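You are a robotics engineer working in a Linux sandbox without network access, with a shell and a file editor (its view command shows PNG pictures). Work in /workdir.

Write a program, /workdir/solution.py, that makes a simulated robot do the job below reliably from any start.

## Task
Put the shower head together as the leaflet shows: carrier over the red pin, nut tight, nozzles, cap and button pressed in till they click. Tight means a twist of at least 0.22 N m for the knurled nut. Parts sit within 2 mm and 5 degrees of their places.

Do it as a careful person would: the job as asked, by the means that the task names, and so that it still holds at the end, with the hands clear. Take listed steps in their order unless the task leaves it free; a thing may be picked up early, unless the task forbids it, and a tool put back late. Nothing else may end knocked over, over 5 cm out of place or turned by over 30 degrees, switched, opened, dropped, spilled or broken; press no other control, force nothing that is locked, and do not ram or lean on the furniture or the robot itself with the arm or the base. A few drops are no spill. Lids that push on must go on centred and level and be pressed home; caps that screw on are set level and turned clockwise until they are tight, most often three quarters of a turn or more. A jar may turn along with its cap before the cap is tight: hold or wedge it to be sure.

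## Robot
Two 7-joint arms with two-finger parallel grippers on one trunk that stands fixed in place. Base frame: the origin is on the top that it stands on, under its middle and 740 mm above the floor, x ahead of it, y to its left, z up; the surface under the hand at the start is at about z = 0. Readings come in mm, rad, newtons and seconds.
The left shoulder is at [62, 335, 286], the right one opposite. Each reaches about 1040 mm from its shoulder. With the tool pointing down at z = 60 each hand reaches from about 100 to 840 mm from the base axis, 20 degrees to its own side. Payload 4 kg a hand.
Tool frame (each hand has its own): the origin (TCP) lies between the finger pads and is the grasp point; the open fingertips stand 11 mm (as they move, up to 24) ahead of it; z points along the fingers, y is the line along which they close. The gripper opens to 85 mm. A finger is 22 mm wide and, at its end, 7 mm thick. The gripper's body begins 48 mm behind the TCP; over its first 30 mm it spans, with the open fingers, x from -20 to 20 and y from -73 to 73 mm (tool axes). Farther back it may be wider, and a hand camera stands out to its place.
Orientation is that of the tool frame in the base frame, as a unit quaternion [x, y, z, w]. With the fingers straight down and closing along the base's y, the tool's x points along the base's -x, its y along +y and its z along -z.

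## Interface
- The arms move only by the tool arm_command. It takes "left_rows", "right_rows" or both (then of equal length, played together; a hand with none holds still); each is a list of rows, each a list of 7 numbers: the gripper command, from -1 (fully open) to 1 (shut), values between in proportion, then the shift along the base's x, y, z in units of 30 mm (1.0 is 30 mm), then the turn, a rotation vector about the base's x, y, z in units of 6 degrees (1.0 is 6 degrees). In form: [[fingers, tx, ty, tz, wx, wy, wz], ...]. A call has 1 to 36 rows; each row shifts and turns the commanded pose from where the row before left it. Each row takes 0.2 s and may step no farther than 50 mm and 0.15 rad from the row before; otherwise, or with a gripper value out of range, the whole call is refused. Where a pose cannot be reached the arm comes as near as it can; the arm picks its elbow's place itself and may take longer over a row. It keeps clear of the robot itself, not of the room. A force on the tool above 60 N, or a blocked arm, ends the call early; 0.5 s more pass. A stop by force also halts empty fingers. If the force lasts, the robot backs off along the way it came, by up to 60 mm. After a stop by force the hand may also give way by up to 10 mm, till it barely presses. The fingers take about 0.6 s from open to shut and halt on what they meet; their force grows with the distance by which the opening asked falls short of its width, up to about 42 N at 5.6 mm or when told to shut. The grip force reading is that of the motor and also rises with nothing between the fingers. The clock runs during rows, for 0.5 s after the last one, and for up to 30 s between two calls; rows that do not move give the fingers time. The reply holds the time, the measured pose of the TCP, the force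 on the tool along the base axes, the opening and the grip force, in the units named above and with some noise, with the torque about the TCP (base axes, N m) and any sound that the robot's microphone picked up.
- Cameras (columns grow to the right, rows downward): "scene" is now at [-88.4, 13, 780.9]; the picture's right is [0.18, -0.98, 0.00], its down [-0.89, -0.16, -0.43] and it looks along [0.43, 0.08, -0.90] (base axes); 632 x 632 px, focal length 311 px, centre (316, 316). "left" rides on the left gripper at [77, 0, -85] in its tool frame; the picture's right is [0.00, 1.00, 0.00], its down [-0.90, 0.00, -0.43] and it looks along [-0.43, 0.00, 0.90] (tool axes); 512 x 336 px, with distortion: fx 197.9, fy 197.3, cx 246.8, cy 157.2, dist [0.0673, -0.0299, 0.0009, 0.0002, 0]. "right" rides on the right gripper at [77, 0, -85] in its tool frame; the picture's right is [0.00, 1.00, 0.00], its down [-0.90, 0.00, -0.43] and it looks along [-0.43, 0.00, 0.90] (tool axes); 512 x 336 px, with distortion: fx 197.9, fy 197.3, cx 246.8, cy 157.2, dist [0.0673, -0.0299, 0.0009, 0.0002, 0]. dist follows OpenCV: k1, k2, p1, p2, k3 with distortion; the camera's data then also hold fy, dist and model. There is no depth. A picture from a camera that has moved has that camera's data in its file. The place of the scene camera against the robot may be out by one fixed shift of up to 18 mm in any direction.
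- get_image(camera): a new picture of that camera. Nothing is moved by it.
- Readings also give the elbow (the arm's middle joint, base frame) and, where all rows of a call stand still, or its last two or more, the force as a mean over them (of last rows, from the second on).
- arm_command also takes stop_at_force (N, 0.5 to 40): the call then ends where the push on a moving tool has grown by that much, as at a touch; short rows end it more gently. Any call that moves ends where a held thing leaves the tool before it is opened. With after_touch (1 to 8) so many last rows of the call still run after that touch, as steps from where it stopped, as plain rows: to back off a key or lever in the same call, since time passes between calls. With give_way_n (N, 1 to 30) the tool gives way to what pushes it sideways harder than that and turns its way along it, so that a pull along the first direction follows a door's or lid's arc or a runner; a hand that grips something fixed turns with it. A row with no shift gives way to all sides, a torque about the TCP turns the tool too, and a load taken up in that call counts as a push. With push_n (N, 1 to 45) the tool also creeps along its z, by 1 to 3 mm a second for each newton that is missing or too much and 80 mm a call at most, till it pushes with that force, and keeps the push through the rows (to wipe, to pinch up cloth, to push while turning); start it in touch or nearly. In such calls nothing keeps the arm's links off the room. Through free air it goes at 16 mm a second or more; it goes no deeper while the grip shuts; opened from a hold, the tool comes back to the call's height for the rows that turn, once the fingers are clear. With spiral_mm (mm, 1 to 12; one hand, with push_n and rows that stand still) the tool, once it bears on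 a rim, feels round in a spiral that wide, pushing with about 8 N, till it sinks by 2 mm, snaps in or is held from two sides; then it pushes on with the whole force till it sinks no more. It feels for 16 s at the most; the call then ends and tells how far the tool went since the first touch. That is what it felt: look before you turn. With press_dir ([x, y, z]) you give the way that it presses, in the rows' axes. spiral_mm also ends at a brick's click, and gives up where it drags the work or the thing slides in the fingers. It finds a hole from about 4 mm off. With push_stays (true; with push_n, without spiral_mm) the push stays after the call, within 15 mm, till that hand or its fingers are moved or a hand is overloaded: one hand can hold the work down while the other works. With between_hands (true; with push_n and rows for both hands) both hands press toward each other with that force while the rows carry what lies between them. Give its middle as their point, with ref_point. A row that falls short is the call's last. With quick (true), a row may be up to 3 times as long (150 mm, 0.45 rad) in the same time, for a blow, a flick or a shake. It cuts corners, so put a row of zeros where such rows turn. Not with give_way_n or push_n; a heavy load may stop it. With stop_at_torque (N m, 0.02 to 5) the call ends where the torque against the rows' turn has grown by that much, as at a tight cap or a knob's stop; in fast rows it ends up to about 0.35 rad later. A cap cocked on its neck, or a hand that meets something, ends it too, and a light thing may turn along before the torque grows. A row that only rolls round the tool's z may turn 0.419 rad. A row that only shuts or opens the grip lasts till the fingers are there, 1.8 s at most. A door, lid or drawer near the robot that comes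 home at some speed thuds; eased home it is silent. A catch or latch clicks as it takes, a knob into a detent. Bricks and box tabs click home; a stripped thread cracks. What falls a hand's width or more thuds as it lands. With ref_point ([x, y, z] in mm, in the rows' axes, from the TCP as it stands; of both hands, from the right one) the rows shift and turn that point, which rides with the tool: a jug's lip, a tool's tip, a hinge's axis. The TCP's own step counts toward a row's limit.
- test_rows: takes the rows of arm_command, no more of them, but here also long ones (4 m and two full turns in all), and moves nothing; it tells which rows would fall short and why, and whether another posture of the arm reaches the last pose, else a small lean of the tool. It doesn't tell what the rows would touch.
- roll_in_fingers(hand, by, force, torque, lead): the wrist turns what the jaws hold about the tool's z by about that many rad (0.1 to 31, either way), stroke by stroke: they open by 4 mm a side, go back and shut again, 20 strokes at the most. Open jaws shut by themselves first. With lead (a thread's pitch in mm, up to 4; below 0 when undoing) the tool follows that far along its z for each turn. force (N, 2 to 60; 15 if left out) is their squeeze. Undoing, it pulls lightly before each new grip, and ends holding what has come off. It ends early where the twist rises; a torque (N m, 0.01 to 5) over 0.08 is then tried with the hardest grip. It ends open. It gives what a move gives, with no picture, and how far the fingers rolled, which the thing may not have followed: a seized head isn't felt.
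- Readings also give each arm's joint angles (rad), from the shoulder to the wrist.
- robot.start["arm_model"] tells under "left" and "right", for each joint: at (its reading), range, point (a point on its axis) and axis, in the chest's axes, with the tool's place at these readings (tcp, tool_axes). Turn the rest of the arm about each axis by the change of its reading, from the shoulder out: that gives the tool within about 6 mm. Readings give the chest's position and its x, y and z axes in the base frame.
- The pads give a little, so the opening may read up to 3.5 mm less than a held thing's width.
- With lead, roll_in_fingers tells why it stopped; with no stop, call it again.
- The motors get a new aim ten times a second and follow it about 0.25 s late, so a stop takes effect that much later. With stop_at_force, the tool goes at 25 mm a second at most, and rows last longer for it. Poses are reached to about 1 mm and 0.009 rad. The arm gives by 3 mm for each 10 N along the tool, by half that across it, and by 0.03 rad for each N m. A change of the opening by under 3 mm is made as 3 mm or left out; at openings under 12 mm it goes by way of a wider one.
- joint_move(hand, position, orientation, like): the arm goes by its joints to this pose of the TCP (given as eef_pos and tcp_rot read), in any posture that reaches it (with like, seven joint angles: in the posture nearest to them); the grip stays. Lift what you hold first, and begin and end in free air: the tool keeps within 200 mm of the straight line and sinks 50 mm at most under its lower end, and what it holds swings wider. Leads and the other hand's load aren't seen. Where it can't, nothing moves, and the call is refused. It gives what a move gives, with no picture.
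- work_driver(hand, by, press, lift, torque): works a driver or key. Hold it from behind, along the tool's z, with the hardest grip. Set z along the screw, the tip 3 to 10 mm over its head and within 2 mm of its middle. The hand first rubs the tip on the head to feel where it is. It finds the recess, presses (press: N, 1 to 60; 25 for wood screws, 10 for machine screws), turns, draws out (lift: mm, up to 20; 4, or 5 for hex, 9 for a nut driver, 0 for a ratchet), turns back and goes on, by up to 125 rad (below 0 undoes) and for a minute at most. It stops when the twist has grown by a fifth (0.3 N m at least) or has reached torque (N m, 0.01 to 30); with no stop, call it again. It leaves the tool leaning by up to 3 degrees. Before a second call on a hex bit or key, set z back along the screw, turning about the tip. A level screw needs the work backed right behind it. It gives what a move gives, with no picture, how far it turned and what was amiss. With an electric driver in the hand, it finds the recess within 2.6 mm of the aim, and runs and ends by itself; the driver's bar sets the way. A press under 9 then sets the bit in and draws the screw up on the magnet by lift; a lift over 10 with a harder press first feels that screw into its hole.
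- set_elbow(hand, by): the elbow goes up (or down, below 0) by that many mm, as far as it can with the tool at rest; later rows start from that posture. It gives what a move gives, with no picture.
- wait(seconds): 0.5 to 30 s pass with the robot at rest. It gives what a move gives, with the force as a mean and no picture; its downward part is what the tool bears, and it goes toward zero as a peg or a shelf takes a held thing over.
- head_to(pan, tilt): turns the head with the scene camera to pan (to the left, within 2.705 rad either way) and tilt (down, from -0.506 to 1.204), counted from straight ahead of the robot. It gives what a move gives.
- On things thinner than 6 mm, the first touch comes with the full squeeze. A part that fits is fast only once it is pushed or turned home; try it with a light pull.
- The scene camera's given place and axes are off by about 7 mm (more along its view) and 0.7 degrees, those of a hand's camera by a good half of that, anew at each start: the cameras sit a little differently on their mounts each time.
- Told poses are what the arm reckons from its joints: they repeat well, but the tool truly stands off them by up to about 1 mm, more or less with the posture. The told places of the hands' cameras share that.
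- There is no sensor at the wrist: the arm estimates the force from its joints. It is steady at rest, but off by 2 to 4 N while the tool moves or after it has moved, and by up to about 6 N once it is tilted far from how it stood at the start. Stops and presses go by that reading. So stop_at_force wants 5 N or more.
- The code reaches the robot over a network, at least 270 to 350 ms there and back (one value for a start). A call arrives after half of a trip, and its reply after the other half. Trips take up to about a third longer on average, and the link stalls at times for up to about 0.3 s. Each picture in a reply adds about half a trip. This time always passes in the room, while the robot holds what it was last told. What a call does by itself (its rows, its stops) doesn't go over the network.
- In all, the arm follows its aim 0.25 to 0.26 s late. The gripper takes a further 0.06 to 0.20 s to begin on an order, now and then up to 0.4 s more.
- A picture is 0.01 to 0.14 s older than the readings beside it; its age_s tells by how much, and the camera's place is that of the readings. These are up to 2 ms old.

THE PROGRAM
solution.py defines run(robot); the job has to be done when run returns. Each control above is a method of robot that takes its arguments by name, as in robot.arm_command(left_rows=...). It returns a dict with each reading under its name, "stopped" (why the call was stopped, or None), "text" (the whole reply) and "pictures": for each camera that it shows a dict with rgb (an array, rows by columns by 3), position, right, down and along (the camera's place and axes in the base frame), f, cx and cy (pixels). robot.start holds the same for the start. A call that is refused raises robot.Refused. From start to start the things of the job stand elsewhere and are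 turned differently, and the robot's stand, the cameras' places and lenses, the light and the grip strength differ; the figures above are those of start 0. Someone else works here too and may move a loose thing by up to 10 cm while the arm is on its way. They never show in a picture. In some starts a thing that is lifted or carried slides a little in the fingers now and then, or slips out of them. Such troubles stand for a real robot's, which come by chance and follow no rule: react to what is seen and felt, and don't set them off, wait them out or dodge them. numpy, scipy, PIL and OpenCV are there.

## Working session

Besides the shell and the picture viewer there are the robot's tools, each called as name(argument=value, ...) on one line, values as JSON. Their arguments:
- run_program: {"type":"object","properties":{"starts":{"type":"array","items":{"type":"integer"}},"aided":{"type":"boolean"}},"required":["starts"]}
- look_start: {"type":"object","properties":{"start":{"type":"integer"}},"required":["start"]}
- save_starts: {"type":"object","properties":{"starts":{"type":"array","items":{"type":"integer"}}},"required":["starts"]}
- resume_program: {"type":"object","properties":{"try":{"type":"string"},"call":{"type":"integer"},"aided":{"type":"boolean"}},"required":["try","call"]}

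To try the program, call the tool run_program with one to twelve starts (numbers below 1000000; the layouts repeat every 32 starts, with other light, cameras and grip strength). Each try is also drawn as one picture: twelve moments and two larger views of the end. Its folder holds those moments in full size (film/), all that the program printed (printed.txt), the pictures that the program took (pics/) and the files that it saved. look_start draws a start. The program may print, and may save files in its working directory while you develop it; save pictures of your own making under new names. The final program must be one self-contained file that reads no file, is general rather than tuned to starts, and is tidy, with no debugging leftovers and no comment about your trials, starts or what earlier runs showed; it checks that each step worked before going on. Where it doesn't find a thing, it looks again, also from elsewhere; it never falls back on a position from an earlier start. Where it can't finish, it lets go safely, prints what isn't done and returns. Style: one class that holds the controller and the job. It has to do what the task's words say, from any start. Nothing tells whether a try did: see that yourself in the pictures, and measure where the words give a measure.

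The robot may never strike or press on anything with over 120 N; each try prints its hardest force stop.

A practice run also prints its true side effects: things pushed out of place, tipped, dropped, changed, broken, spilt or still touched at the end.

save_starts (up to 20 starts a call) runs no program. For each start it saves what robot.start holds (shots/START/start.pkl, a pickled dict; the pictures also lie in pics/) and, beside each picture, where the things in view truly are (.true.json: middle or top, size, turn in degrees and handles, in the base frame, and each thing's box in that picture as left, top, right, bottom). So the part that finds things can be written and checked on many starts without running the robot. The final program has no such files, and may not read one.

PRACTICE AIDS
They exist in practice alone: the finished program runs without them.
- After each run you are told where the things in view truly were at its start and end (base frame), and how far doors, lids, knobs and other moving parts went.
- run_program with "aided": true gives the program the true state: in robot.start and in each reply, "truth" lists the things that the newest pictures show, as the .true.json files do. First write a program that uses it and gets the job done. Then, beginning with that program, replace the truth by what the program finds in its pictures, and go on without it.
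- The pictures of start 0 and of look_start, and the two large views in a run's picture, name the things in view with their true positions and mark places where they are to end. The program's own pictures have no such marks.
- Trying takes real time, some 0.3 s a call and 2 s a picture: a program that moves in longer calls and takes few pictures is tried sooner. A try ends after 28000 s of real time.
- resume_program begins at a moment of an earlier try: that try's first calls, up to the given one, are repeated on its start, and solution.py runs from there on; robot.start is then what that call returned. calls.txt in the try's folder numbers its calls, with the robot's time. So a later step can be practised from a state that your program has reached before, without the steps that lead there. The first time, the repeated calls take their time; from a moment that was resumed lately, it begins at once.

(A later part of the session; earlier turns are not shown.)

```bash
cd /workdir && ls && ls dev src && cat src/a_model.py
```

```text
dev
pics
runs
shots
solution.py
src
start0
v
dev:
base.py
build.sh
col.py
e0.npy
e_left.npy
e_right.npy
first_ok.py
geo.py
kin_test.py
lib.py
m1.py
m2.py
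m3.py
show.sh
summ.py
t_blob.py
t_hand.py
t_scene.py
v_hold.py
v_run.py
wrap.py
x_small.py

src:
a_model.py
b_vision.py
c_job.py
"""Puts the shower head together in the order of its leaflet.

Lengths are in mm and angles in degrees. A pose is a 4x4 matrix. A part's own frame lies in the
middle of its underside; the body's frame lies on the table under the stud, x along the handle.
"""
from collections import namedtuple
from itertools import product

import cv2
import numpy as np
from numpy.linalg import inv, norm
from scipy.ndimage import gaussian_filter1d
from scipy.optimize import least_squares
from scipy.spatial.transform import Rotation

# ---------------------------------------------------------------------------------- geometry

DOWN = np.diag([1.0, -1.0, -1.0, 1.0])


def pose(xyz=(0, 0, 0), yaw=0.0, tilt=0.0):
    """A pose turned by yaw about the vertical, with its x axis raised by tilt."""
    cy, cp = np.cos(np.radians([yaw, tilt]))
    sy, sp = np.sin(np.radians([yaw, tilt]))
    return np.array([[cy * cp, -sy, -cy * sp, xyz[0]], [sy * cp, cy, -sy * sp, xyz[1]],
                     [sp, 0, cp, xyz[2]], [0, 0, 0, 1]])


def nudge(change):
    """The pose for a shift and a rotation vector, given as six numbers."""
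    result = pose(change[:3])
    result[:3, :3] = Rotation.from_rotvec(change[3:6], degrees=True).as_matrix()
    return result


def raised(frame, height):
    return pose((0, 0, height)) @ frame


def transform(frame, points):
    return np.asarray(points, float) @ frame[:3, :3].T + frame[:3, 3]


def yaw_of(frame):
    return np.degrees(np.arctan2(frame[1, 0], frame[0, 0]))


def turn_between(first, second):
    return Rotation.from_matrix(second[:3, :3] @ first[:3, :3].T).as_rotvec(degrees=True)


def distance(first, second):
    """How far apart two poses are, seen from above."""
    return norm(first[:2, 3] - second[:2, 3])


def polar(radius, angle, z=0.0):
    return radius * np.cos(np.radians(angle)), radius * np.sin(np.radians(angle)), z


def lattice(xs, ys, zs):
    return np.stack(np.meshgrid(xs, ys, zs, indexing='ij'), -1).reshape(-1, 3).astype(float)


def circle(radius, near_z, far_z=None, at=(0, 0), sign=0):
    """Outline rows: x, y, outward normal, height on the camera's side and on the other, sign.

    The sign is 1 where the picture is brighter outside the line, -1 where darker, else 0.
    """
    angles = np.linspace(0, 2 * np.pi, int(12 + 1.2 * radius), endpoint=False)
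    normals = np.stack([np.cos(angles), np.sin(angles)], 1)
    rest = np.tile([near_z, near_z if far_z is None else far_z, sign], (len(angles), 1))
    return np.hstack([at[:2] + radius * normals, normals, rest])


def square(half, z):
    sides = ((1, 0), (0, 1), (-1, 0), (0, -1))
    return np.array([[half * nx - s * ny, half * ny + s * nx, nx, ny, z, z, 0]
                     for nx, ny in sides for s in np.linspace(-0.9, 0.9, 18) * half])


def block(frame, x, y, top, half=(0, 0), radius=0):
    """An upright box with rounded sides that stands on the table, as an obstacle."""
    return [*transform(frame, (x, y, 0))[:2], np.radians(yaw_of(frame)), *half, radius, top]


def clearance(points, blocks):
    """The least gap between the points and the obstacles; below 0 if one lies inside."""
    x, y, yaw, half_x, half_y, radius, top = np.array(blocks).T[:, :, None]
    dx, dy = points[:, 0] - x, points[:, 1] - y
    along = np.abs(dx * np.cos(yaw) + dy * np.sin(yaw)) - half_x
    across = np.abs(dy * np.cos(yaw) - dx * np.sin(yaw)) - half_y
    beside = np.hypot(along.clip(0), across.clip(0)) + np.maximum(along, across).clip(None, 0)
    return np.maximum(beside - radius, points[:, 2] - top).min()


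# ---------------------------------------------------------------------------------- the robot

SHOULDERS = {'left': np.array([60.0, 330.0, 286.0]), 'right': np.array([60.0, -330.0, 286.0])}
UPPER_ARM, FOREARM, HAND_LENGTH = 420.8, 314.3, 309.5
FULL_OPENING = 85.0
FINGER_HALF_WIDTH = 11.0


def posture(hand, tool):
    """Joint angles (rad) for a tool pose with the elbow straight up; None if out of reach."""
    side = 1 if hand == 'left' else -1
    wrist = tool[:3, 3] - HAND_LENGTH * tool[:3, 2] - SHOULDERS[hand]
    span, azimuth = norm(wrist), np.arctan2(wrist[1], wrist[0])
    if not 265 < span < 724:
        return None
    elbow = np.arccos((span ** 2 - UPPER_ARM ** 2 - FOREARM ** 2) / (2 * UPPER_ARM * FOREARM))
    lift = np.arccos(wrist[2] / span) - np.arctan2(FOREARM * np.sin(elbow),
                                                   UPPER_ARM + FOREARM * np.cos(elbow))
    forearm = Rotation.from_euler('ZY', [azimuth, lift + elbow]).as_matrix()
    rest = forearm.T @ tool[:3, :3] @ np.diag([-1.0, -1.0, 1.0])
    twist, bend, roll = Rotation.from_matrix(rest).as_euler('ZYZ')
    if abs(twist) > np.pi / 2:
        twist, bend, roll = twist - np.sign(twist) * np.pi, -bend, roll - np.sign(roll) * np.pi
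    if abs(azimuth) > 2.0 or abs(bend) > 1.95 or abs(roll) > 2.8:
        return None
    return np.array([-side * azimuth, lift, 0, elbow, side * twist, bend, side * roll])


def fingertip(opening):
    """How far the fingertips stand ahead of the TCP; they swing forward as they close."""
    return np.sqrt(56.8 ** 2 - (opening / 2 - 5.5) ** 2) - 32.1


def finger_sections(opening):
    """Cross-sections of a finger, from its tip back: z, half width, inner y and outer y."""
    tip, inner = fingertip(opening), opening / 2
    return [(tip, 11, inner, inner + 7), (tip - 5, 11, inner, inner + 8),
            (tip - 8, 11, inner, inner + 13), (tip - 26, 11, inner, inner + 14),
            (tip - 36, 19, inner, inner + 28), (-48, 20, min(inner, 12), min(inner + 56, 73)),
            (-78, 20, 0, 73)]


def hand_points(opening):
    """Points on the fingers, the camera and the wrist, in the tool frame."""
    fingers = [lattice((-half, 0, half), (-outer, -inner, inner, outer), z)
               for z, half, inner, outer in finger_sections(opening)]
    camera = lattice((50, 100), (-48, 0, 48), (-125, -70))
    wrist = [polar(47, angle, z) for angle in range(0, 360, 30) for z in range(-330, -70, 50)]
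    return np.vstack(fingers + [camera, wrist])


# ---------------------------------------------------------------------------------- the parts

# A pixel's colour is (log green/red, log green/blue, log brightness), less that of the table.
COLOURS = {'table': (0, 0, 0), 'shade': (0, 0, -0.7), 'green': (0.38, 0.28, -0.3),
           'blue': (0.18, -0.42, -0.2), 'orange': (-0.6, 0.5, 0), 'red': (-0.7, 0, -0.4),
           'wood': (-0.45, 0.25, -0.2), 'tan': (-0.25, 0.1, 0.25), 'white': (-0.17, -0.14, 0.55),
           'beige': (-0.2, -0.06, 0.05), 'grey': (-0.16, -0.17, -0.25),
           'black': (-0.17, -0.14, -1.0)}
HIDDEN = len(COLOURS)
TABLE, METAL = 'table shade', 'white beige grey black'

RAIN_POCKETS = [polar(40, angle) for angle in (30, 150, 270)]
JET_POCKETS = [polar(40, angle) for angle in (90, 210, 330)]
INLET, BUTTON_HOLE, PIN = (33.7, 0), (119, 0), (-49.2, 0)
PIN_HOLE = circle(4, 8.8, at=PIN, sign=1)


def pockets(rain_radius, jet_radius, z):
    return np.vstack([circle(rain_radius, z, at=at, sign=1) for at in RAIN_POCKETS]
                     + [circle(jet_radius, z, at=at, sign=1) for at in JET_POCKETS])


# band: the radii and height of the top's coloured area; rim and holes: outlines;
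# hubs: discs (radius, z) that hide what lies behind them; width: between the fingers;
# grip_z: the fingertips' height in a grip; floor: the height of what lies under them
Part = namedtuple('Part', 'radius height colour band rim width grip_z floor holes hubs',
                  defaults=(0, (), ()))
PARTS = {
    'filter': Part(11, 20, 'tan', (0, 10.5, 20), circle(11, 0, 20), 22, 12),
    'limiter': Part(7.3, 14, 'green', (3, 7, 14), circle(7.3, 0, 14), 14.6, 7.5),
    'ring': Part(64.5, 6, 'red', (59, 64, 5),
                 np.vstack([circle(64.5, 1, 5), circle(58.5, 5, 1)]), 6, 0.5),
    'carrier': Part(63.5, 21, 'grey black', (53, 63, 8.8), circle(63.5, 0, 8.8), 19, 11, 8.8,
                    pockets(11.7, 9.7, 8.8), [(10.5, 21)]),
    'rain nozzle': Part(11, 17, 'white', (0, 10.5, 17), circle(11, 0, 17), 22, 8),
    'jet nozzle': Part(8.8, 17, 'blue', (0, 8.5, 17), circle(8.8, 0, 17), 17.6, 8),
    'spray face': Part(68.5, 28.3, 'white', (54, 68, 19.6), circle(68.5, 0, 19.6), 35.4, 21, 19.6,
                       pockets(11.85, 9.8, 19.6), [(19, 28.3)]),
    'nut': Part(18, 11.7, 'black grey', (7, 17.5, 11.7), circle(17.8, 0, 11.7), 35.5, 3),
    'cap': Part(15, 14, METAL + ' tan', (0, 13, 14), circle(13, 14), 30, 5),
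    'button': Part(10.5, 15.3, 'orange wood', (0, 10, 14), circle(10.5, 7, 13), 21, 5),
}
DISCS = ('ring', 'carrier', 'spray face')
RING_WALL, REST_HEIGHT = 61.5, 12.0

BODY_OUTLINE = np.vstack(
    [circle(54, 46, sign=1), circle(58, 46), square(80, 6.7), circle(11.55, 25.5, at=INLET, sign=1)]
    + [circle(3.7, 9.5, at=at, sign=-1) for at in product((-68, 68), repeat=2)])


def body_pattern():
    """Where the blue plate, the metal and the bare table show round the body."""
    plate = lattice(np.arange(-75, 76, 10), np.arange(-75, 76, 10), 6.7)
    plate = plate[(norm(plate[:, :2], axis=1) > 84) & (np.abs(plate[:, :2]).min(1) > 25)]
    around = square(88, 0)[:, [0, 1, 4]]
    bowl = circle(56, 46)[::2, [0, 1, 4]]
    handle = lattice(np.arange(100, 210, 10), (-8, 8), 37)
    return [(plate, 'blue', 2), (around, TABLE, 1), (bowl, METAL, 1), (handle, METAL, 1)]


def leaflet_pattern():
    """Where paper and table show; the frame lies in the middle of the sheet's lower edge."""
    across, slope = np.linspace(-200, 200, 21), pose(tilt=63)
    sheet = transform(slope, lattice((15, 60, 150, 280), across, 0))
    ends = transform(slope, lattice(np.arange(10, 290, 30), (-222, 222), 0))
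    return [(sheet, METAL, 3), (lattice(-12, across, 0), TABLE, 1), (ends, TABLE, 1)]


def body_blocks(body):
    return [block(body, 0, 0, 10, half=(80, 80)), block(body, 0, 0, 62, radius=70),
            block(body, 0, 0, 88, radius=18), block(body, 150, 0, 40, half=(75, 24))]


def leaflet_blocks(leaflet):
    return [block(leaflet, (195 + front) / 2, 0, 2 * front + 27, half=((195 - front) / 2, 230))
            for front in np.arange(0, 135, 13.5)]


ROBOT_BLOCKS = [block(pose(), x, y, 900, radius=radius)
                for x, y, radius in ((0, 0, 62), (60, 330, 68), (60, -330, 68))]
```

```bash
cd /workdir && cat src/b_vision.py
```

```text
# ---------------------------------------------------------------------------------- vision

View = namedtuple('View', 'camera lens rgb labels')
Thing = namedtuple('Thing', 'name pose score')


def project(view, points):
    """Pixel positions of points in the base frame; those behind the camera land far outside."""
    local = (points - view.camera[:3, 3]) @ view.camera[:3, :3]
    depth = np.maximum(local[..., 2], 1e-3)
    x, y = local[..., 0] / depth, local[..., 1] / depth
    fx, fy, cx, cy, k1, k2, p1, p2, k3 = view.lens
    r2 = np.minimum(x * x + y * y, 3.0)
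    gain = 1 + r2 * (k1 + r2 * (k2 + r2 * k3)) + 2 * (p1 * y + p2 * x).clip(-0.01, 0.01)
    return np.stack([cx + fx * (x * gain + p2 * r2), cy + fy * (y * gain + p1 * r2)], -1)


def make_view(picture, mount):
    """A picture with its camera's mount corrected and each pixel's nearest colour."""
    camera = pose(picture['position'])
    camera[:3, :3] = np.transpose([picture['right'], picture['down'], picture['along']])
    lens = (picture['f'], picture.get('fy', picture['f']), picture['cx'], picture['cy'],
            *picture.get('dist', [0.0] * 5))
    rgb = np.asarray(picture['rgb'], np.float32)
    logs = np.log(cv2.GaussianBlur(cv2.resize(rgb, None, fx=2, fy=2), (0, 0), 0.9) + 8)
    shades = np.dstack([logs[..., 1] - logs[..., 0], logs[..., 1] - logs[..., 2], logs.mean(2)])
    greenish = shades[(shades[..., 0] > 0.08) & (shades[..., 1] > 0.1) & (logs[..., 1] > 4)]
    if len(greenish):
        shades -= np.median(greenish[::7], axis=0)
    gaps = [np.square(shades - np.float32(colour)) @ np.float32([1, 1, 0.03])
            for colour in COLOURS.values()]
    return View(camera @ nudge(mount), lens, rgb / 255, np.argmin(gaps, axis=0).astype(np.uint8))


def hide_fingers(view, tool, opening):
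    sections = finger_sections(opening)
    for side, pair in product((-1, 1), zip(sections, sections[1:])):
        corners = np.vstack([lattice((-half, half), (side * inner, side * outer), z)
                             for z, half, inner, outer in pair])
        pixels = (2 * project(view, transform(tool, corners)) + 0.5).clip(-9999, 9999)
        hull = cv2.convexHull(pixels.round().astype(np.int32))
        cv2.fillConvexPoly(view.labels, hull, HIDDEN)
        cv2.polylines(view.labels, [hull], True, HIDDEN, 9)


def labels_at(view, points):
    column, row = np.moveaxis((2 * project(view, points) + 1).clip(-1, 9999).astype(int), -1, 0)
    rows, columns = view.labels.shape
    inside = (row > 5) & (row < rows - 6) & (column > 5) & (column < columns - 6)
    return np.where(inside, view.labels[row * inside, column * inside], HIDDEN)


def shows(labels, colours, unseen=0.0):
    """1 where a label is one of the colours, 0 where it is another, unseen where it is hidden."""
    return np.float32([name in colours.split() for name in COLOURS] + [unseen])[labels]


def rgb_at(view, pixels):
    pixels = pixels.astype(np.float32)
    return cv2.remap(view.rgb, pixels[..., 0], pixels[..., 1], cv2.INTER_LINEAR,
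                     borderMode=cv2.BORDER_REPLICATE)


def ground_map(view, centre, reach, z, cell):
    """The labels on a level square, and the points they belong to."""
    steps = np.arange(-reach, reach + cell, cell)
    points = lattice(centre[0] + steps, centre[1] + steps, z).reshape(len(steps), len(steps), 3)
    return labels_at(view, points), points


def band_mean(image, inner, outer, cell):
    """For each cell, the image's mean between two radii round it."""
    steps = np.arange(-int(outer / cell) - 1, int(outer / cell) + 2) * cell
    radius = np.hypot(*np.meshgrid(steps, steps))
    kernel = (np.minimum(radius - inner, outer - radius) / cell + 0.5).clip(0, 1)
    return cv2.filter2D(image, -1, np.float32(kernel / kernel.sum()))


def detect_discs(view, centre, reach, cell=2.0):
    """The ring, the carrier and the spray face, each as a band of its colour."""
    things = []
    for name in DISCS:
        part = PARTS[name]
        base = REST_HEIGHT if name == 'ring' else 0
        inner, outer, z = part.band
        labels, points = ground_map(view, centre, reach + 80, base + z, cell)
        score = band_mean(shows(labels, part.colour, 0.3), inner, outer, cell) * (
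            band_mean(shows(labels, TABLE, 0.5), outer + 8, outer + 16, cell) / 0.7).clip(0, 1) ** 2
        place = points.reshape(-1, 3)[score.argmax()]
        if score.max() > 0.4 and norm(place[:2] - centre[:2]) < reach:
            things.append(Thing(name, pose((*place[:2], base)), float(score.max())))
    return things


def name_blob(labels, width, pixel):
    """Which small part a blob is, by its colours and its width; blur narrows a dark one."""
    for name, least in (('limiter', 0.25), ('jet nozzle', 0.25), ('button', 0.2), ('filter', 0.5)):
        if shows(labels, PARTS[name].colour).mean() > least and width < 34:
            return name
    if shows(labels, 'white').mean() > 0.35 and width < 29:
        return 'rain nozzle'
    dark = shows(labels, 'black grey').mean() > 0.8
    return 'nut' if dark and width + 2.5 * pixel > 32 else 'cap'


def detect_small_parts(view, centre, reach, cell=1.5):
    """The small parts, each as an island in the table's colour."""
    labels, points = ground_map(view, centre, reach + 40, 9, cell)
    count, islands, boxes, _ = cv2.connectedComponentsWithStats(np.uint8(1 - shows(labels, TABLE)))
    things = []
    for index in range(1, count):
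        if boxes[index, 2:4].max() * cell > 70 or boxes[index, 4] * cell ** 2 < 110:
            continue
        area, colours = points[islands == index], labels[islands == index]
        sight = area.mean(0) - view.camera[:3, 3]
        frame = pose(yaw=np.degrees(np.arctan2(sight[1], sight[0])))
        local = area @ frame[:3, :3]
        place = transform(frame, (local.min(0) + local.max(0)) / 2) * (1, 1, 0)
        pixel = norm(sight) / view.lens[0]
        width = np.ptp(local[:, 1]) + cell - pixel
        fill = len(area) * cell ** 2 / np.prod(np.ptp(local[:, :2], axis=0) + cell)
        if norm(place[:2] - centre[:2]) < reach and 8 < width < 48 and HIDDEN not in colours:
            things.append(Thing(name_blob(colours, width, pixel), pose(place), float(fill)))
    return things


def detect_parts(view, centre, reach, blocks):
    """The parts that lie within reach of centre, clear of the fixed things."""
    discs = detect_discs(view, centre, reach)
    small = [thing for thing in detect_small_parts(view, centre, reach)
             if all(distance(thing.pose, disc.pose) > 66 for disc in discs)]
    return [thing for thing in discs + small if clearance(thing.pose[None, :3, 3], blocks) > 0]


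def match_pattern(view, pattern, guess, reach, turn):
    """The pose near the guess at which the pattern's colours fit best, and the share that fits."""
    total = sum(weight for _, _, weight in pattern)
    for count in (9, 5, 5):
        shifts = lattice(*(np.linspace(-r, r, 2 * count + 1) for r in reach), 0)
        trials = []
        for yaw in np.linspace(-turn, turn, max(7, int(turn / 3) + 1)):
            scores = sum(weight * shows(labels_at(view, transform(
                guess, shifts[:, None] + transform(pose(yaw=yaw), points))), colours, 0.4).mean(1)
                for points, colours, weight in pattern)
            trials.append((scores.max() / total, yaw, shifts[scores.argmax()]))
        score, yaw, shift = max(trials, key=lambda trial: trial[0])
        guess, reach, turn = guess @ pose(shift, yaw), np.divide(reach, count - 2), min(turn / 2, 6)
    return guess, score


def detect_body(view, centre, reach):
    """The body's pose within reach of centre, and the share of its pattern that fits."""
    labels, points = ground_map(view, centre, reach + 150, 15, 4.0)
    score = (band_mean(shows(labels, 'blue'), 75, 105, 4.0)
             * band_mean(shows(labels, METAL), 0, 55, 4.0)
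             * band_mean(shows(labels, TABLE, 0.5), 120, 150, 4.0))
    guess = pose((*points.reshape(-1, 3)[score.argmax(), :2], 0))
    return match_pattern(view, body_pattern(), guess, (40, 40), 180)


def outline_points(view, outline, frame, hubs=()):
    """An outline's points and normals in its own frame, and which of them the camera sees."""
    eye = transform(inv(frame), view.camera[:3, 3])
    near = ((eye[:2] - outline[:, :2]) * outline[:, 2:4]).sum(1) > 0
    points = np.column_stack([outline[:, :2], np.where(near, outline[:, 4], outline[:, 5])])
    seen = labels_at(view, transform(frame, points)) != HIDDEN
    for radius, z in hubs:
        crossing = points + (eye - points) * ((z - points[:, 2:]) / (eye[2] - points[:, 2:]))
        seen &= (points[:, 2] >= z) | (norm(crossing[:, :2], axis=1) > radius)
    return points, np.column_stack([outline[:, 2:4], np.zeros(len(outline))]), seen


def find_edges(view, outline, frame, hubs, reach):
    """For the outline's visible points, the picture's edges within reach pixels across it."""
    points, normals, seen = outline_points(view, outline, frame, hubs)
    pixels = project(view, transform(frame, points))
    along = project(view, transform(frame, points + 0.1 * np.cross((0, 0, 1), normals))) - pixels
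    along /= norm(along, axis=1, keepdims=True) + 1e-9
    across = along[:, ::-1] * (-1, 1)
    offsets = np.arange(-reach - 1, reach + 1.01, 0.25)
    line = pixels[:, None] + offsets[:, None] * across[:, None]
    profile = sum(rgb_at(view, line + step * along[:, None]) for step in (-1, 0, 1)) / 3
    slope = 4 * gaussian_filter1d(profile, 2.0, axis=1, order=1)
    sign = outline[:, 6:]
    strength = np.where(sign == 0, norm(slope, axis=2) / np.sqrt(3), sign * slope.mean(2))
    before, middle, after = strength[:, 3:-5], strength[:, 4:-4], strength[:, 5:-3]
    peaks = middle * ((middle >= before) & (middle > after))
    best = np.arange(len(points)), np.argmax(peaks * np.exp(-(offsets[4:-4] / reach) ** 2), 1)
    curve = np.minimum(before[best] - 2 * middle[best] + after[best], -1e-9)
    offset = offsets[4:-4][best[1]] + 0.125 * ((before[best] - after[best]) / curve).clip(-1, 1)
    good = seen & (peaks[best] > 0.012)
    return points[good], (pixels + offset[:, None] * across)[good], across[good], seen.sum()


def fit_edges(scene, outline, hubs, spread, reaches):
    """The numbers for which scene(numbers), a list of (view, pose), puts the outline on edges.

    spread is how far each number may be from 0. Also gives the share of the outline that fits.
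    """
    def misses(numbers, edges):
        return np.concatenate([((project(view, transform(frame, points)) - pixels) * across).sum(1)
                               for (view, frame), (points, pixels, across, _)
                               in zip(scene(numbers * spread), edges)])

    scaled = np.zeros(len(spread))
    for reach in reaches:
        edges = [find_edges(view, outline, frame, hubs, reach)
                 for view, frame in scene(scaled * spread)]
        scaled = least_squares(lambda x: np.append(misses(x, edges), 0.2 * x), scaled,
                               loss='cauchy', f_scale=reach / 5).x
    visible = max(sum(edge[3] for edge in edges), len(outline) / 4)
    return scaled * spread, np.sum(np.abs(misses(scaled, edges)) < 0.8) / visible


def fit_pose(view, outline, frame, spread, hubs=(), reaches=(4, 2.5, 1.5)):
    """Refines a pose along and about its own axes, each by about its spread."""
    change, quality = fit_edges(lambda numbers: [(view, frame @ nudge(numbers))],
                                outline, hubs, np.array(spread, float), reaches)
    return frame @ nudge(change), quality


def contrast(view, outline, frame, hubs):
    """The mean difference in colour across an outline."""
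    points, normals, seen = outline_points(view, outline, frame, hubs)
    outer, inner = rgb_at(view, project(view, transform(frame, [points + normals, points - normals])))
    return np.sum(norm(outer - inner, axis=1) * seen) / max(seen.sum(), 1)


def locate(view, name, guess):
    """The exact pose of a part that lies flat near the guess, and the share of outline that fits."""
    part = PARTS[name]
    frame, quality = fit_pose(view, part.rim, guess, (5, 5, 0, 0, 0, 0))
    if len(part.holes):
        frame = max((frame @ pose(yaw=yaw) for yaw in range(120)),
                    key=lambda trial: contrast(view, part.holes, trial, part.hubs))
        frame, quality = fit_pose(view, np.vstack([part.rim, part.holes]), frame,
                                  (2, 2, 0, 0, 0, 3), part.hubs, (2.5, 1.5))
    if name == 'carrier':
        frame = max((frame @ pose(yaw=yaw) for yaw in (0, 120, 240)),
                    key=lambda trial: contrast(view, PIN_HOLE, trial, part.hubs))
    return frame, quality
```

```bash
cd /workdir && cat src/c_job.py
```

```text
# ---------------------------------------------------------------------------------- the job

# place: where the part's underside ends, on the body or on the carrier; yaws: how it may be
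# turned there; entry: how far above its place it can first meet a rim; clicks: a push fit
Step = namedtuple('Step', 'name place yaws entry clicks on_carrier', defaults=(False, False))
ANY_YAW = range(0, 360, 15)


def nozzle_step(name, pocket):
    angle = np.degrees(np.arctan2(pocket[1], pocket[0]))
    return Step(name, (*pocket[:2], 3), (angle - 90, angle + 90), 5.8, True, True)


STEPS = [Step('filter', (*INLET, 16), (0, 180), 9.5),
         Step('limiter', (*INLET, 31), (0, 180), 5),
         Step('ring', (0, 0, 40), ANY_YAW, 6),
         Step('carrier', (0, 0, 46), (0,), 27),
         *(nozzle_step('rain nozzle', pocket) for pocket in RAIN_POCKETS),
         *(nozzle_step('jet nozzle', pocket) for pocket in JET_POCKETS),
         Step('spray face', (0, 0, -6), (0, 120, 240), 17, on_carrier=True),
         Step('nut', (0, 0, 68), ANY_YAW, 5),
         Step('cap', (0, 0, 73.7), ANY_YAW, 6.2, True),
         Step('button', (*BUTTON_HOLE, 32.4), ANY_YAW, 5.4, True)]

HOVER = 135.0
TILTS = (0, 8, -8, 15, -15, 22, -22, 30, -30, 38, 46, 54, 61, 68)
COLLAR_TOP = 46.0
THREAD_PITCH, NUT_TORQUE = 1.25, 0.35


def hover_over(tool):
    """The tool drawn back along its fingers till it passes over everything on the table."""
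    return tool @ pose((0, 0, -np.clip((HOVER - tool[2, 3]) / -tool[2, 2], 0, 175)))


def viewpoint(tool):
    """Where the hand looks at a part from: with the camera straight over it, if it is upright."""
    return hover_over(raised(tool, 25)) @ pose((0 if lean_of(tool) > 1 else -60, 0, 0))


def grasp_pose(thing, yaw, tilt, side):
    """The tool's pose for a grip on a part; a leaning finger holds it near its lower corner."""
    part = PARTS[thing.name]
    corner = FINGER_HALF_WIDTH * np.clip(tilt / 45, -1, 1)
    overhang = (FINGER_HALF_WIDTH - abs(corner)) * np.sin(np.radians(abs(tilt)))
    height = min(part.grip_z, part.floor + 3) if tilt else part.grip_z
    return (pose(thing.pose[:3, 3] + (0, 0, height + overhang), yaw, tilt) @ DOWN
            @ pose((corner, side * RING_WALL, -fingertip(part.width))))


def lean_of(tool):
    return np.degrees(np.arccos(np.clip(-tool[2, 2], -1, 1)))


class ShowerHeadJob:
    """Controls the robot and does the job. A step that goes wrong raises RuntimeError."""

    def __init__(self, robot):
        self.robot = robot
        self.state = robot.start
        self.hand = 'left'
        self.aim = {}
        self.opening = dict.fromkeys(SHOULDERS, FULL_OPENING)
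        self.mount = {camera: np.zeros(6) for camera in ('scene', *SHOULDERS)}
        self.body = {}
        self.carrier = pose((0, 0, COLLAR_TOP))
        self.fixtures = []
        self.rests = []
        self.things = []
        self.held = None
        self.hold = None
        self.clicked = False

    # ------------------------------------------------------------------------------ motion

    def call(self, control, **arguments):
        self.state = getattr(self.robot, control)(**arguments)
        self.clicked |= any(line.startswith('heard') and ('snap' in line or 'click' in line)
                            for line in self.state['text'].splitlines())
        if self.held and 'left the tool' in (self.state['stopped'] or ''):
            self.held, self.aim[self.hand] = None, self.tool()
            raise RuntimeError('it slipped out of the fingers')

    def reading(self, name):
        return self.state[f'{self.hand}_{name}']

    def tool(self):
        frame = pose(self.reading('eef_pos'))
        frame[:3, :3] = Rotation.from_quat(self.reading('tcp_rot')).as_matrix()
        return frame

    def play(self, steps, **options):
        """Runs rows, each a shift and a rotation vector, with the working hand."""
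        fingers = 1 - 2 * self.opening[self.hand] / FULL_OPENING
        rows = [[fingers, *(np.divide(step, (30, 30, 30, 6, 6, 6)).tolist())] for step in steps]
        self.call('arm_command', **{f'{self.hand}_rows': rows}, **options)

    def move(self, target, stride=35, **options):
        """Goes straight to a pose; tells whether the tool got there."""
        aim = self.aim[self.hand]
        way, turn = target[:3, 3] - aim[:3, 3], turn_between(aim, target)
        count = int(np.clip(np.ceil(max(norm(way) / stride, norm(turn) / 7)), 1, 36))
        self.play([np.append(way, turn) / count] * count, **options)
        short = self.state['stopped'] or 'out of reach' in self.state['text']
        self.aim[self.hand] = self.tool() if short else target
        return not short and norm(self.tool()[:3, 3] - target[:3, 3]) < 3

    def lift(self, height, **options):
        return self.move(raised(self.aim[self.hand], height), **options)

    def travel(self, target):
        """Goes by the joints, through free air, to a pose; tells whether the tool got there."""
        angles = posture(self.hand, target)
        if angles is None:
            return False
        try:
            self.call('joint_move', hand=self.hand, position=target[:3, 3].tolist(),
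                      orientation=Rotation.from_matrix(target[:3, :3]).as_quat().tolist(),
                      like=angles.tolist())
        except self.robot.Refused:
            return False
        arrived = not self.state['stopped'] and norm(self.tool()[:3, 3] - target[:3, 3]) < 3
        self.aim[self.hand] = target if arrived else self.tool()
        return arrived

    def set_fingers(self, opening):
        if opening != self.opening[self.hand]:
            self.opening[self.hand] = opening
            self.play([np.zeros(6)])

    def rise(self):
        """Lifts the tool straight out of the work, then back to the height for travel."""
        if self.tool()[2, 3] < HOVER - 5:
            self.lift(min(25, HOVER - self.tool()[2, 3]), stride=9)
            self.move(hover_over(self.aim[self.hand]))

    def park(self):
        self.rise()
        high = pose((500, SHOULDERS[self.hand][1], 600), tilt=40) @ DOWN
        if norm(self.tool()[:3, 3] - high[:3, 3]) > 10 and not self.travel(high):
            self.move(pose((420, SHOULDERS[self.hand][1] / 2, 400), yaw_of(self.tool())) @ DOWN)
            if not self.travel(high):
                raise RuntimeError(f'the {self.hand} arm cannot get out of the way')

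    def use(self, hand):
        if hand != self.hand:
            self.park()
            self.hand = hand

    # ------------------------------------------------------------------------------ looking

    def look(self, camera=None):
        camera = camera or self.hand
        picture = self.robot.get_image(camera=camera)['pictures'][camera]
        view = make_view(picture, self.mount[camera])
        if camera == self.hand:
            hide_fingers(view, self.tool(), self.reading('gripper_width'))
        return view

    def take_stock(self, view, centre=None, reach=None):
        """Brings the list of loose parts up to date with a picture; gives those seen in it."""
        if centre is None:
            centre, reach = view.camera[:3, 3], 1.15 * view.camera[2, 3]
        seen = detect_parts(view, centre, reach, self.fixtures + ROBOT_BLOCKS)

        def outdated(thing):
            part = PARTS[thing.name]
            spots = transform(thing.pose, circle(part.radius * 0.9, part.band[2])[:, [0, 1, 4]])
            gone = (shows(labels_at(view, spots), TABLE).mean() > 0.9
                    and norm(thing.pose[:2, 3] - centre[:2]) < reach - 25)
            return gone or any(distance(thing.pose, other.pose) < 22
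                               or thing.name == other.name and 'nozzle' not in thing.name
                               and thing.name != 'cap' for other in seen)

        self.things = [thing for thing in self.things if not outdated(thing)] + seen
        return seen

    def survey(self):
        """Finds the body, calibrates the cameras on it, then finds the leaflet and the parts."""
        for self.hand in SHOULDERS:
            self.aim[self.hand] = self.tool()
            self.lift(max(380 - self.tool()[2, 3], 0))
        for self.hand in SHOULDERS:
            self.park()
        scene, rough = self.find_body()
        views = []
        for hand in reversed(SHOULDERS):
            self.use(hand)
            views.append(self.calibrate(rough))
            rough = self.body[hand] if hand == 'right' else rough
            if hand == 'right':
                error = rough[:3, 3] - detect_body(scene, rough[:3, 3], 80)[0][:3, 3]
                self.mount['scene'][:3] = error @ scene.camera[:3, :3]
                scene = scene._replace(camera=scene.camera @ nudge(self.mount['scene']))
        leaflet, _ = match_pattern(scene, leaflet_pattern(), rough @ pose((265, 0, 0)), (70, 250), 18)
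        self.fixtures = body_blocks(rough) + leaflet_blocks(leaflet)
        self.take_stock(scene, rough[:3, 3], 650)
        for view in views:
            self.take_stock(view)

    def find_body(self):
        pan, tilt = 0.0, 1.0
        for turn in (None, 0.0, 0.6, -0.6):
            if turn is not None:
                self.call('head_to', pan=pan + turn, tilt=tilt)
            scene = self.look('scene')
            body, fit = detect_body(scene, (500, 0), 500)
            if fit > 0.6:
                return scene, body
        raise RuntimeError('the body was not found')

    def calibrate(self, rough):
        """Measures the hand camera's mount and the body's pose from views all round the body."""
        centre = rough[:3, 3]
        away = centre - SHOULDERS[self.hand]
        heading = np.degrees(np.arctan2(away[1], away[0]))
        self.set_fingers(FULL_OPENING)
        views, guesses = [], []
        for turn, back, side, z in ((0, 35, 0, 215), (-130, 40, 0, 125), (-65, 10, 30, 150),
                                    (0, 45, 0, 115), (65, 10, -30, 150), (130, 40, 0, 125)):
            if self.travel(pose(centre, heading + turn) @ pose((-back, side, z)) @ DOWN):
                views.append(self.look())
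                guesses.append(detect_body(views[-1], centre, 60))
                centre = max(guesses, key=lambda guess: guess[1])[0][:3, 3]
        if len(views) < 4:
            raise RuntimeError(f'the {self.hand} hand cannot look at the body')
        body = max(guesses, key=lambda guess: guess[1])[0]
        body[:3, 3] = np.median([guess[0][:3, 3] for guess in guesses], axis=0)

        def scene(numbers):
            frame = body @ pose((*numbers[6:8], 0), numbers[8])
            return [(view._replace(camera=view.camera @ nudge(numbers)), frame) for view in views]

        numbers, quality = fit_edges(scene, BODY_OUTLINE, [(70, 40)],
                                     np.array([8, 8, 8, 1, 1, 1, 8, 8, 3.0]),
                                     (10, 7, 5, 3, 2, 1.5))
        if quality < 0.5:
            raise RuntimeError(f'the {self.hand} camera cannot be calibrated on the body')
        self.mount[self.hand] = numbers[:6]
        view, self.body[self.hand] = scene(numbers)[0]
        return view

    def find(self, name):
        """A loose part of that name; if none is known, looks for one from further places."""
        def known():
            return [thing for thing in self.things if thing.name == name]

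        if not known():
            self.park()
            self.take_stock(self.look('scene'), self.body[self.hand][:3, 3], 650)
        body = self.body[self.hand]
        for y, x in product((-250, 0, 250, -450, 450), (80, -120)):
            if known():
                break
            spot = transform(body, (x, y, 0))
            for hand in sorted(SHOULDERS, key=lambda hand: hand != self.hand):
                if self.look_down_on(hand, spot):
                    break
        if not known():
            raise RuntimeError(f'no {name} was found')
        return max(known(), key=lambda thing: thing.score - distance(thing.pose, self.tool()) / 2000)

    def look_down_on(self, hand, spot):
        """Takes stock from high over a spot; tells whether the hand could get there."""
        away = spot - SHOULDERS[hand]
        heading = np.degrees(np.arctan2(away[1], away[0]))
        for tilt in (15, 0, 30, 45):
            tool = pose(spot, heading, tilt) @ DOWN @ pose((-30, 0, -300))
            if posture(hand, tool) is not None and clearance(
                    transform(tool, hand_points(FULL_OPENING)), self.fixtures + ROBOT_BLOCKS) > 20:
                self.use(hand)
                self.set_fingers(FULL_OPENING)
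                if self.travel(tool):
                    self.take_stock(self.look())
                    return True
        return False

    # ------------------------------------------------------------------------------ planning

    def obstacles(self, but=None):
        loose = [block(thing.pose, 0, 0, thing.pose[2, 3] + PARTS[thing.name].height,
                       radius=PARTS[thing.name].radius) for thing in self.things if thing is not but]
        rests = [] if but is not None and but.name == 'ring' else self.rests
        return self.fixtures + ROBOT_BLOCKS + rests + loose

    def pose_cost(self, hand, tool, points, blocks, also=()):
        """How awkward it is to come down to a pose; infinite if the arm cannot."""
        way = (tool, hover_over(raised(tool, 25)), *also)
        postures = []
        for frame in way:
            postures.append(posture(hand, frame))
            if postures[-1] is None:
                return np.inf
        gap = clearance(np.vstack([transform(frame, points) for frame in way]), blocks)
        if gap < 1:
            return np.inf
        angles = postures[0]
        return 3 * max(12 - gap, 0) + abs(angles[6]) + 4 * abs(angles[4]) + 20 * max(0.7 - angles[3], 0)

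    def seat(self, hand, step, yaw=0):
        carrier = self.carrier if step.on_carrier else pose()
        return self.body[hand] @ carrier @ pose(step.place, yaw)

    def plan_seat(self, hand, step, hold):
        """The cost and the pose of the handiest way to set a held part in its place."""
        body = self.body[hand]
        blocks = self.fixtures[len(body_blocks(body)):] + ROBOT_BLOCKS
        if step.name == 'ring':
            blocks = blocks + [block(body, *PIN, 56, radius=12)]
        points = hand_points(PARTS[step.name].width + 4)
        seats = [self.seat(hand, step, yaw) for yaw in step.yaws]
        return min(((self.pose_cost(hand, seat @ inv(hold), points, blocks), seat) for seat in seats),
                   key=lambda option: option[0])

    def plan_grasp(self, thing, step, barred):
        """The best grip on a part: its key, its hand, the tool's pose and the part's in it."""
        points, blocks = hand_points(PARTS[thing.name].width + 13), self.obstacles(but=thing)
        options = []
        for tilt in TILTS:
            penalty = 28 + abs(tilt) if tilt else 0
            if options and min(option[0] for option in options) < penalty:
                break
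            for hand, yaw, side in product(SHOULDERS, ANY_YAW, (-1, 1) if step.name == 'ring' else (0,)):
                tool = grasp_pose(thing, yaw, tilt, side)
                cost = penalty + self.pose_cost(hand, tool, points, blocks, [viewpoint(tool)])
                cost += 6 if hand != self.hand else min(norm(turn_between(self.tool(), tool)) / 10, 2)
                if cost < np.inf and (hand, yaw, tilt, side) not in barred:
                    options.append((cost, (hand, yaw, tilt, side), tool))
        for _, key, tool in sorted(options, key=lambda option: option[0]):
            hand, yaw, tilt, _ = key
            frame = thing.pose if len(PARTS[thing.name].holes) else pose(thing.pose[:3, 3], yaw)
            hold = inv(tool) @ frame
            if tilt and step.name != 'ring' or self.plan_seat(hand, step, hold)[0] < np.inf:
                return key, tool, hold
        self.forget(thing)
        raise RuntimeError(f'the {thing.name} cannot be reached')

    # ------------------------------------------------------------------------------ handling

    def forget(self, thing):
        self.things = [other for other in self.things if other is not thing]

    def pick(self, step):
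        """Finds a part, looks at it closely, grips it and lifts it."""
        part, thing, barred, view = PARTS[step.name], self.find(step.name), set(), None
        for _ in range(12):
            key, tool, hold = self.plan_grasp(thing, step, barred)
            hover = viewpoint(tool)
            if (view is not None and key[0] == self.hand and distance(self.tool(), hover) < 30
                    and norm(turn_between(self.tool(), hover)) < 20):
                if self.move(hover_over(raised(tool, 25))) and self.move(raised(tool, 22)):
                    break
                barred.add(key)
                self.rise()
                view = None
                continue
            self.use(key[0])
            self.set_fingers(part.width + 13)
            if not self.travel(hover):
                barred.add(key)
                continue
            view = self.look()
            seen = [other for other in self.take_stock(view) if other.name == step.name]
            if not seen:
                self.forget(thing)
                thing, view = self.find(step.name), None
                continue
            nearest = min(seen, key=lambda other: distance(other.pose, thing.pose))
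            self.forget(nearest)
            thing = nearest._replace(pose=locate(view, step.name, nearest.pose)[0])
            self.things.append(thing)
        else:
            raise RuntimeError(f'the hand did not get to the {step.name}')
        if step.name == 'ring':
            self.rests = [block(thing.pose, 0, 0, REST_HEIGHT, radius=76)]
        if not self.move(tool, stop_at_force=14):
            raise RuntimeError(f'the fingers met something beside the {step.name}')
        self.set_fingers(0)
        if abs(self.reading('gripper_width') - part.width) > 3.5:
            raise RuntimeError(f'the fingers did not get the {step.name}')
        self.forget(thing)
        self.held, self.hold = step.name, hold
        self.hold[:3, 3] += tool[:3, :3].T @ (tool[:3, 3] - self.tool()[:3, 3]) * (1, 0, 1)
        self.check_hold()
        self.rise()
        self.check_hold()

    def check_hold(self):
        """Measures how the part lies in the fingers."""
        part = PARTS[self.held]
        if self.reading('gripper_width') < part.width - 3.5:
            self.held = None
            raise RuntimeError('the part slipped out of the fingers')
        view, tool = self.look(), self.tool()
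        pads = pose((0, 0, fingertip(part.width) - 3))
        spread = {'ring': (3, 2, 2, 3, 3, 0), 'carrier': (2, 0.5, 1, 1, 2, 2),
                  'spray face': (2, 0.5, 1, 1, 2, 2)}.get(self.held, (2, 0, 0, 0, 0, 0))
        outline = np.vstack([part.rim, *part.holes])

        def moved(numbers):
            return pads @ nudge(numbers) @ inv(pads) @ self.hold

        numbers, quality = fit_edges(lambda numbers: [(view, tool @ moved(numbers))], outline,
                                     part.hubs, np.array(spread, float), (5, 3, 2, 1.5))
        if np.abs(numbers).max() > 1.5:
            self.hold = moved(numbers)

    def release(self):
        self.set_fingers(PARTS[self.held].width + 6)
        self.held = None

    def put_down(self):
        """Stands the held part on a free piece of table where a hand can take it from above."""
        name, body = self.held, self.body[self.hand]
        part, scene, blocks = PARTS[name], self.look('scene'), self.obstacles()
        area = np.vstack([circle(radius, 0)[:, [0, 1, 4]] for radius in (10, part.radius + 25)])
        points, options = hand_points(part.width + 13), []
        for spot in transform(body, lattice(np.arange(-240, 241, 30), np.arange(-420, 421, 30), 0)):
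            gap = clearance(spot[None], blocks) - part.radius
            away = spot - SHOULDERS[self.hand]
            if gap < 20 or not 300 < norm(away[:2]) < 680 or shows(
                    labels_at(scene, area + spot), TABLE).mean() < 0.98:
                continue
            heading = np.degrees(np.arctan2(away[1], away[0])) - yaw_of(inv(self.hold))
            for turn in (0, -25, 25, -60, 60, 120, -120):
                tool = pose(spot, heading + turn) @ inv(self.hold)
                cost = self.pose_cost(self.hand, tool, points, blocks) + max(60 - gap, 0) / 2
                options.append((cost + distance(tool, self.tool()) / 100, spot, tool))
        for cost, spot, tool in sorted(options, key=lambda option: option[0])[:8]:
            if cost < np.inf and self.travel(hover_over(raised(tool, 25))):
                self.move(raised(tool, 25))
                self.move(raised(tool, 8), stride=10)
                self.move(raised(tool, -0.5), stop_at_force=10)
                self.things.append(Thing(name, self.tool() @ self.hold, 2.0))
                self.things[-1].pose[:] = pose(spot, yaw_of(self.things[-1].pose))
                self.set_fingers(part.width + 13)
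                self.held = None
                self.rise()
                return
        raise RuntimeError(f'there is no room to put the {name} down')

    def height_over(self, seat):
        return (self.tool() @ self.hold)[2, 3] - seat[2, 3]

    def push(self, force, **options):
        self.play([np.zeros(6)] * (2 if options else 8), push_n=force, **options)
        self.aim[self.hand] = self.tool()

    def insert(self, step):
        """Carries the held part over its place, sets it in and lets go of it."""
        part = PARTS[step.name]
        cost, seat = self.plan_seat(self.hand, step, self.hold)
        if cost == np.inf or not self.travel(hover_over(raised(seat @ inv(self.hold), 25))):
            raise RuntimeError(f'the hand cannot bring the {step.name} to its place')
        self.move(raised(seat @ inv(self.hold), step.entry + 9))
        self.check_hold()
        target = seat @ inv(self.hold)
        if not self.move(raised(target, step.entry + 3), stride=8):
            raise RuntimeError(f'the {step.name} met something over its place')
        self.clicked = False
        lowest = transform(target, hand_points(part.width))[:, 2].min()
        if step.name == 'ring':
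            self.move(raised(target, COLLAR_TOP - lowest), stride=4)
        elif step.name == 'nut':
            self.screw_on(seat)
        else:
            self.move(raised(target, 1.2 if step.name in ('cap', 'button') else -0.5), stop_at_force=11)
            if self.height_over(seat) > max(step.entry - 2.5, 0) or not step.clicks and self.height_over(seat) > 1.5:
                self.push(12, spiral_mm=3)
            if self.height_over(seat) > step.entry - 2.5:
                raise RuntimeError(f'the {step.name} did not go into its place')
            if 'nozzle' in step.name and not self.clicked:
                self.push(25)
                self.lift(0.5)
        if self.held:
            self.release()
        if step.clicks and not self.clicked:
            self.press(step, seat)
        self.rise()
        self.check_seat(step, seat)

    def press(self, step, seat):
        """Presses a part home with the shut fingertips."""
        top = pose(seat[:3, 3] + (0, 0, PARTS[step.name].height + fingertip(0)), yaw_of(self.tool())) @ DOWN
        self.lift(top[2, 3] + step.entry + 6 - self.tool()[2, 3], stride=9)
        self.set_fingers(0)
        self.move(raised(top, step.entry + 3))
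        self.move(top, stop_at_force=11)
        for force in (28, 42):
            if not self.clicked:
                self.push(force)
        if not self.clicked and self.tool()[2, 3] - top[2, 3] > 0.7:
            raise RuntimeError(f'the {step.name} did not click')

    def screw_on(self, seat):
        """Sets the nut on the stud and turns it till it is tight."""
        self.lift(-4.5, stop_at_force=10)
        for _ in range(3):
            self.call('roll_in_fingers', hand=self.hand, by=30, force=30, torque=NUT_TORQUE,
                      lead=THREAD_PITCH)
            self.opening[self.hand] = self.reading('gripper_width')
            self.aim[self.hand] = self.tool()
            if 'twist' in (self.state['stopped'] or ''):
                break
        self.held = None

    def check_seat(self, step, seat):
        """Looks whether the part has stayed in its place."""
        part, view = PARTS[step.name], self.look()
        inner, outer, z = part.band
        spots = transform(seat, circle((inner + 2 * outer) / 3, z)[:, [0, 1, 4]])
        labels = labels_at(view, spots)
        if step.name in DISCS:
            frame, quality = fit_pose(view, np.vstack([part.rim, *part.holes]), seat,
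                                      (2, 2, 0, 0, 0, 3), part.hubs)
            if step.name == 'carrier':
                self.carrier = inv(self.body[self.hand]) @ frame

    def recover(self):
        self.rise()
        if self.held:
            self.put_down()

    def do_step(self, step):
        for _ in range(5):
            try:
                self.pick(step)
                if step.name != 'ring' and lean_of(self.tool()) > 4:
                    self.put_down()
                    continue
                self.insert(step)
                return
            except RuntimeError as trouble:
                print(f'{step.name}: {trouble}')
                self.recover()
        raise RuntimeError(f'the {step.name} could not be fitted')

    def run(self):
        remaining = list(STEPS)
        try:
            self.survey()
            while remaining:
                self.do_step(remaining[0])
                remaining.pop(0)
            print('The shower head is put together.')
        except (RuntimeError, self.robot.Refused) as trouble:
            print(f'Stopped: {trouble}. Not done:', ', '.join(step.name for step in remaining))
        self.park()


def run(robot):
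    ShowerHeadJob(robot).run()
```

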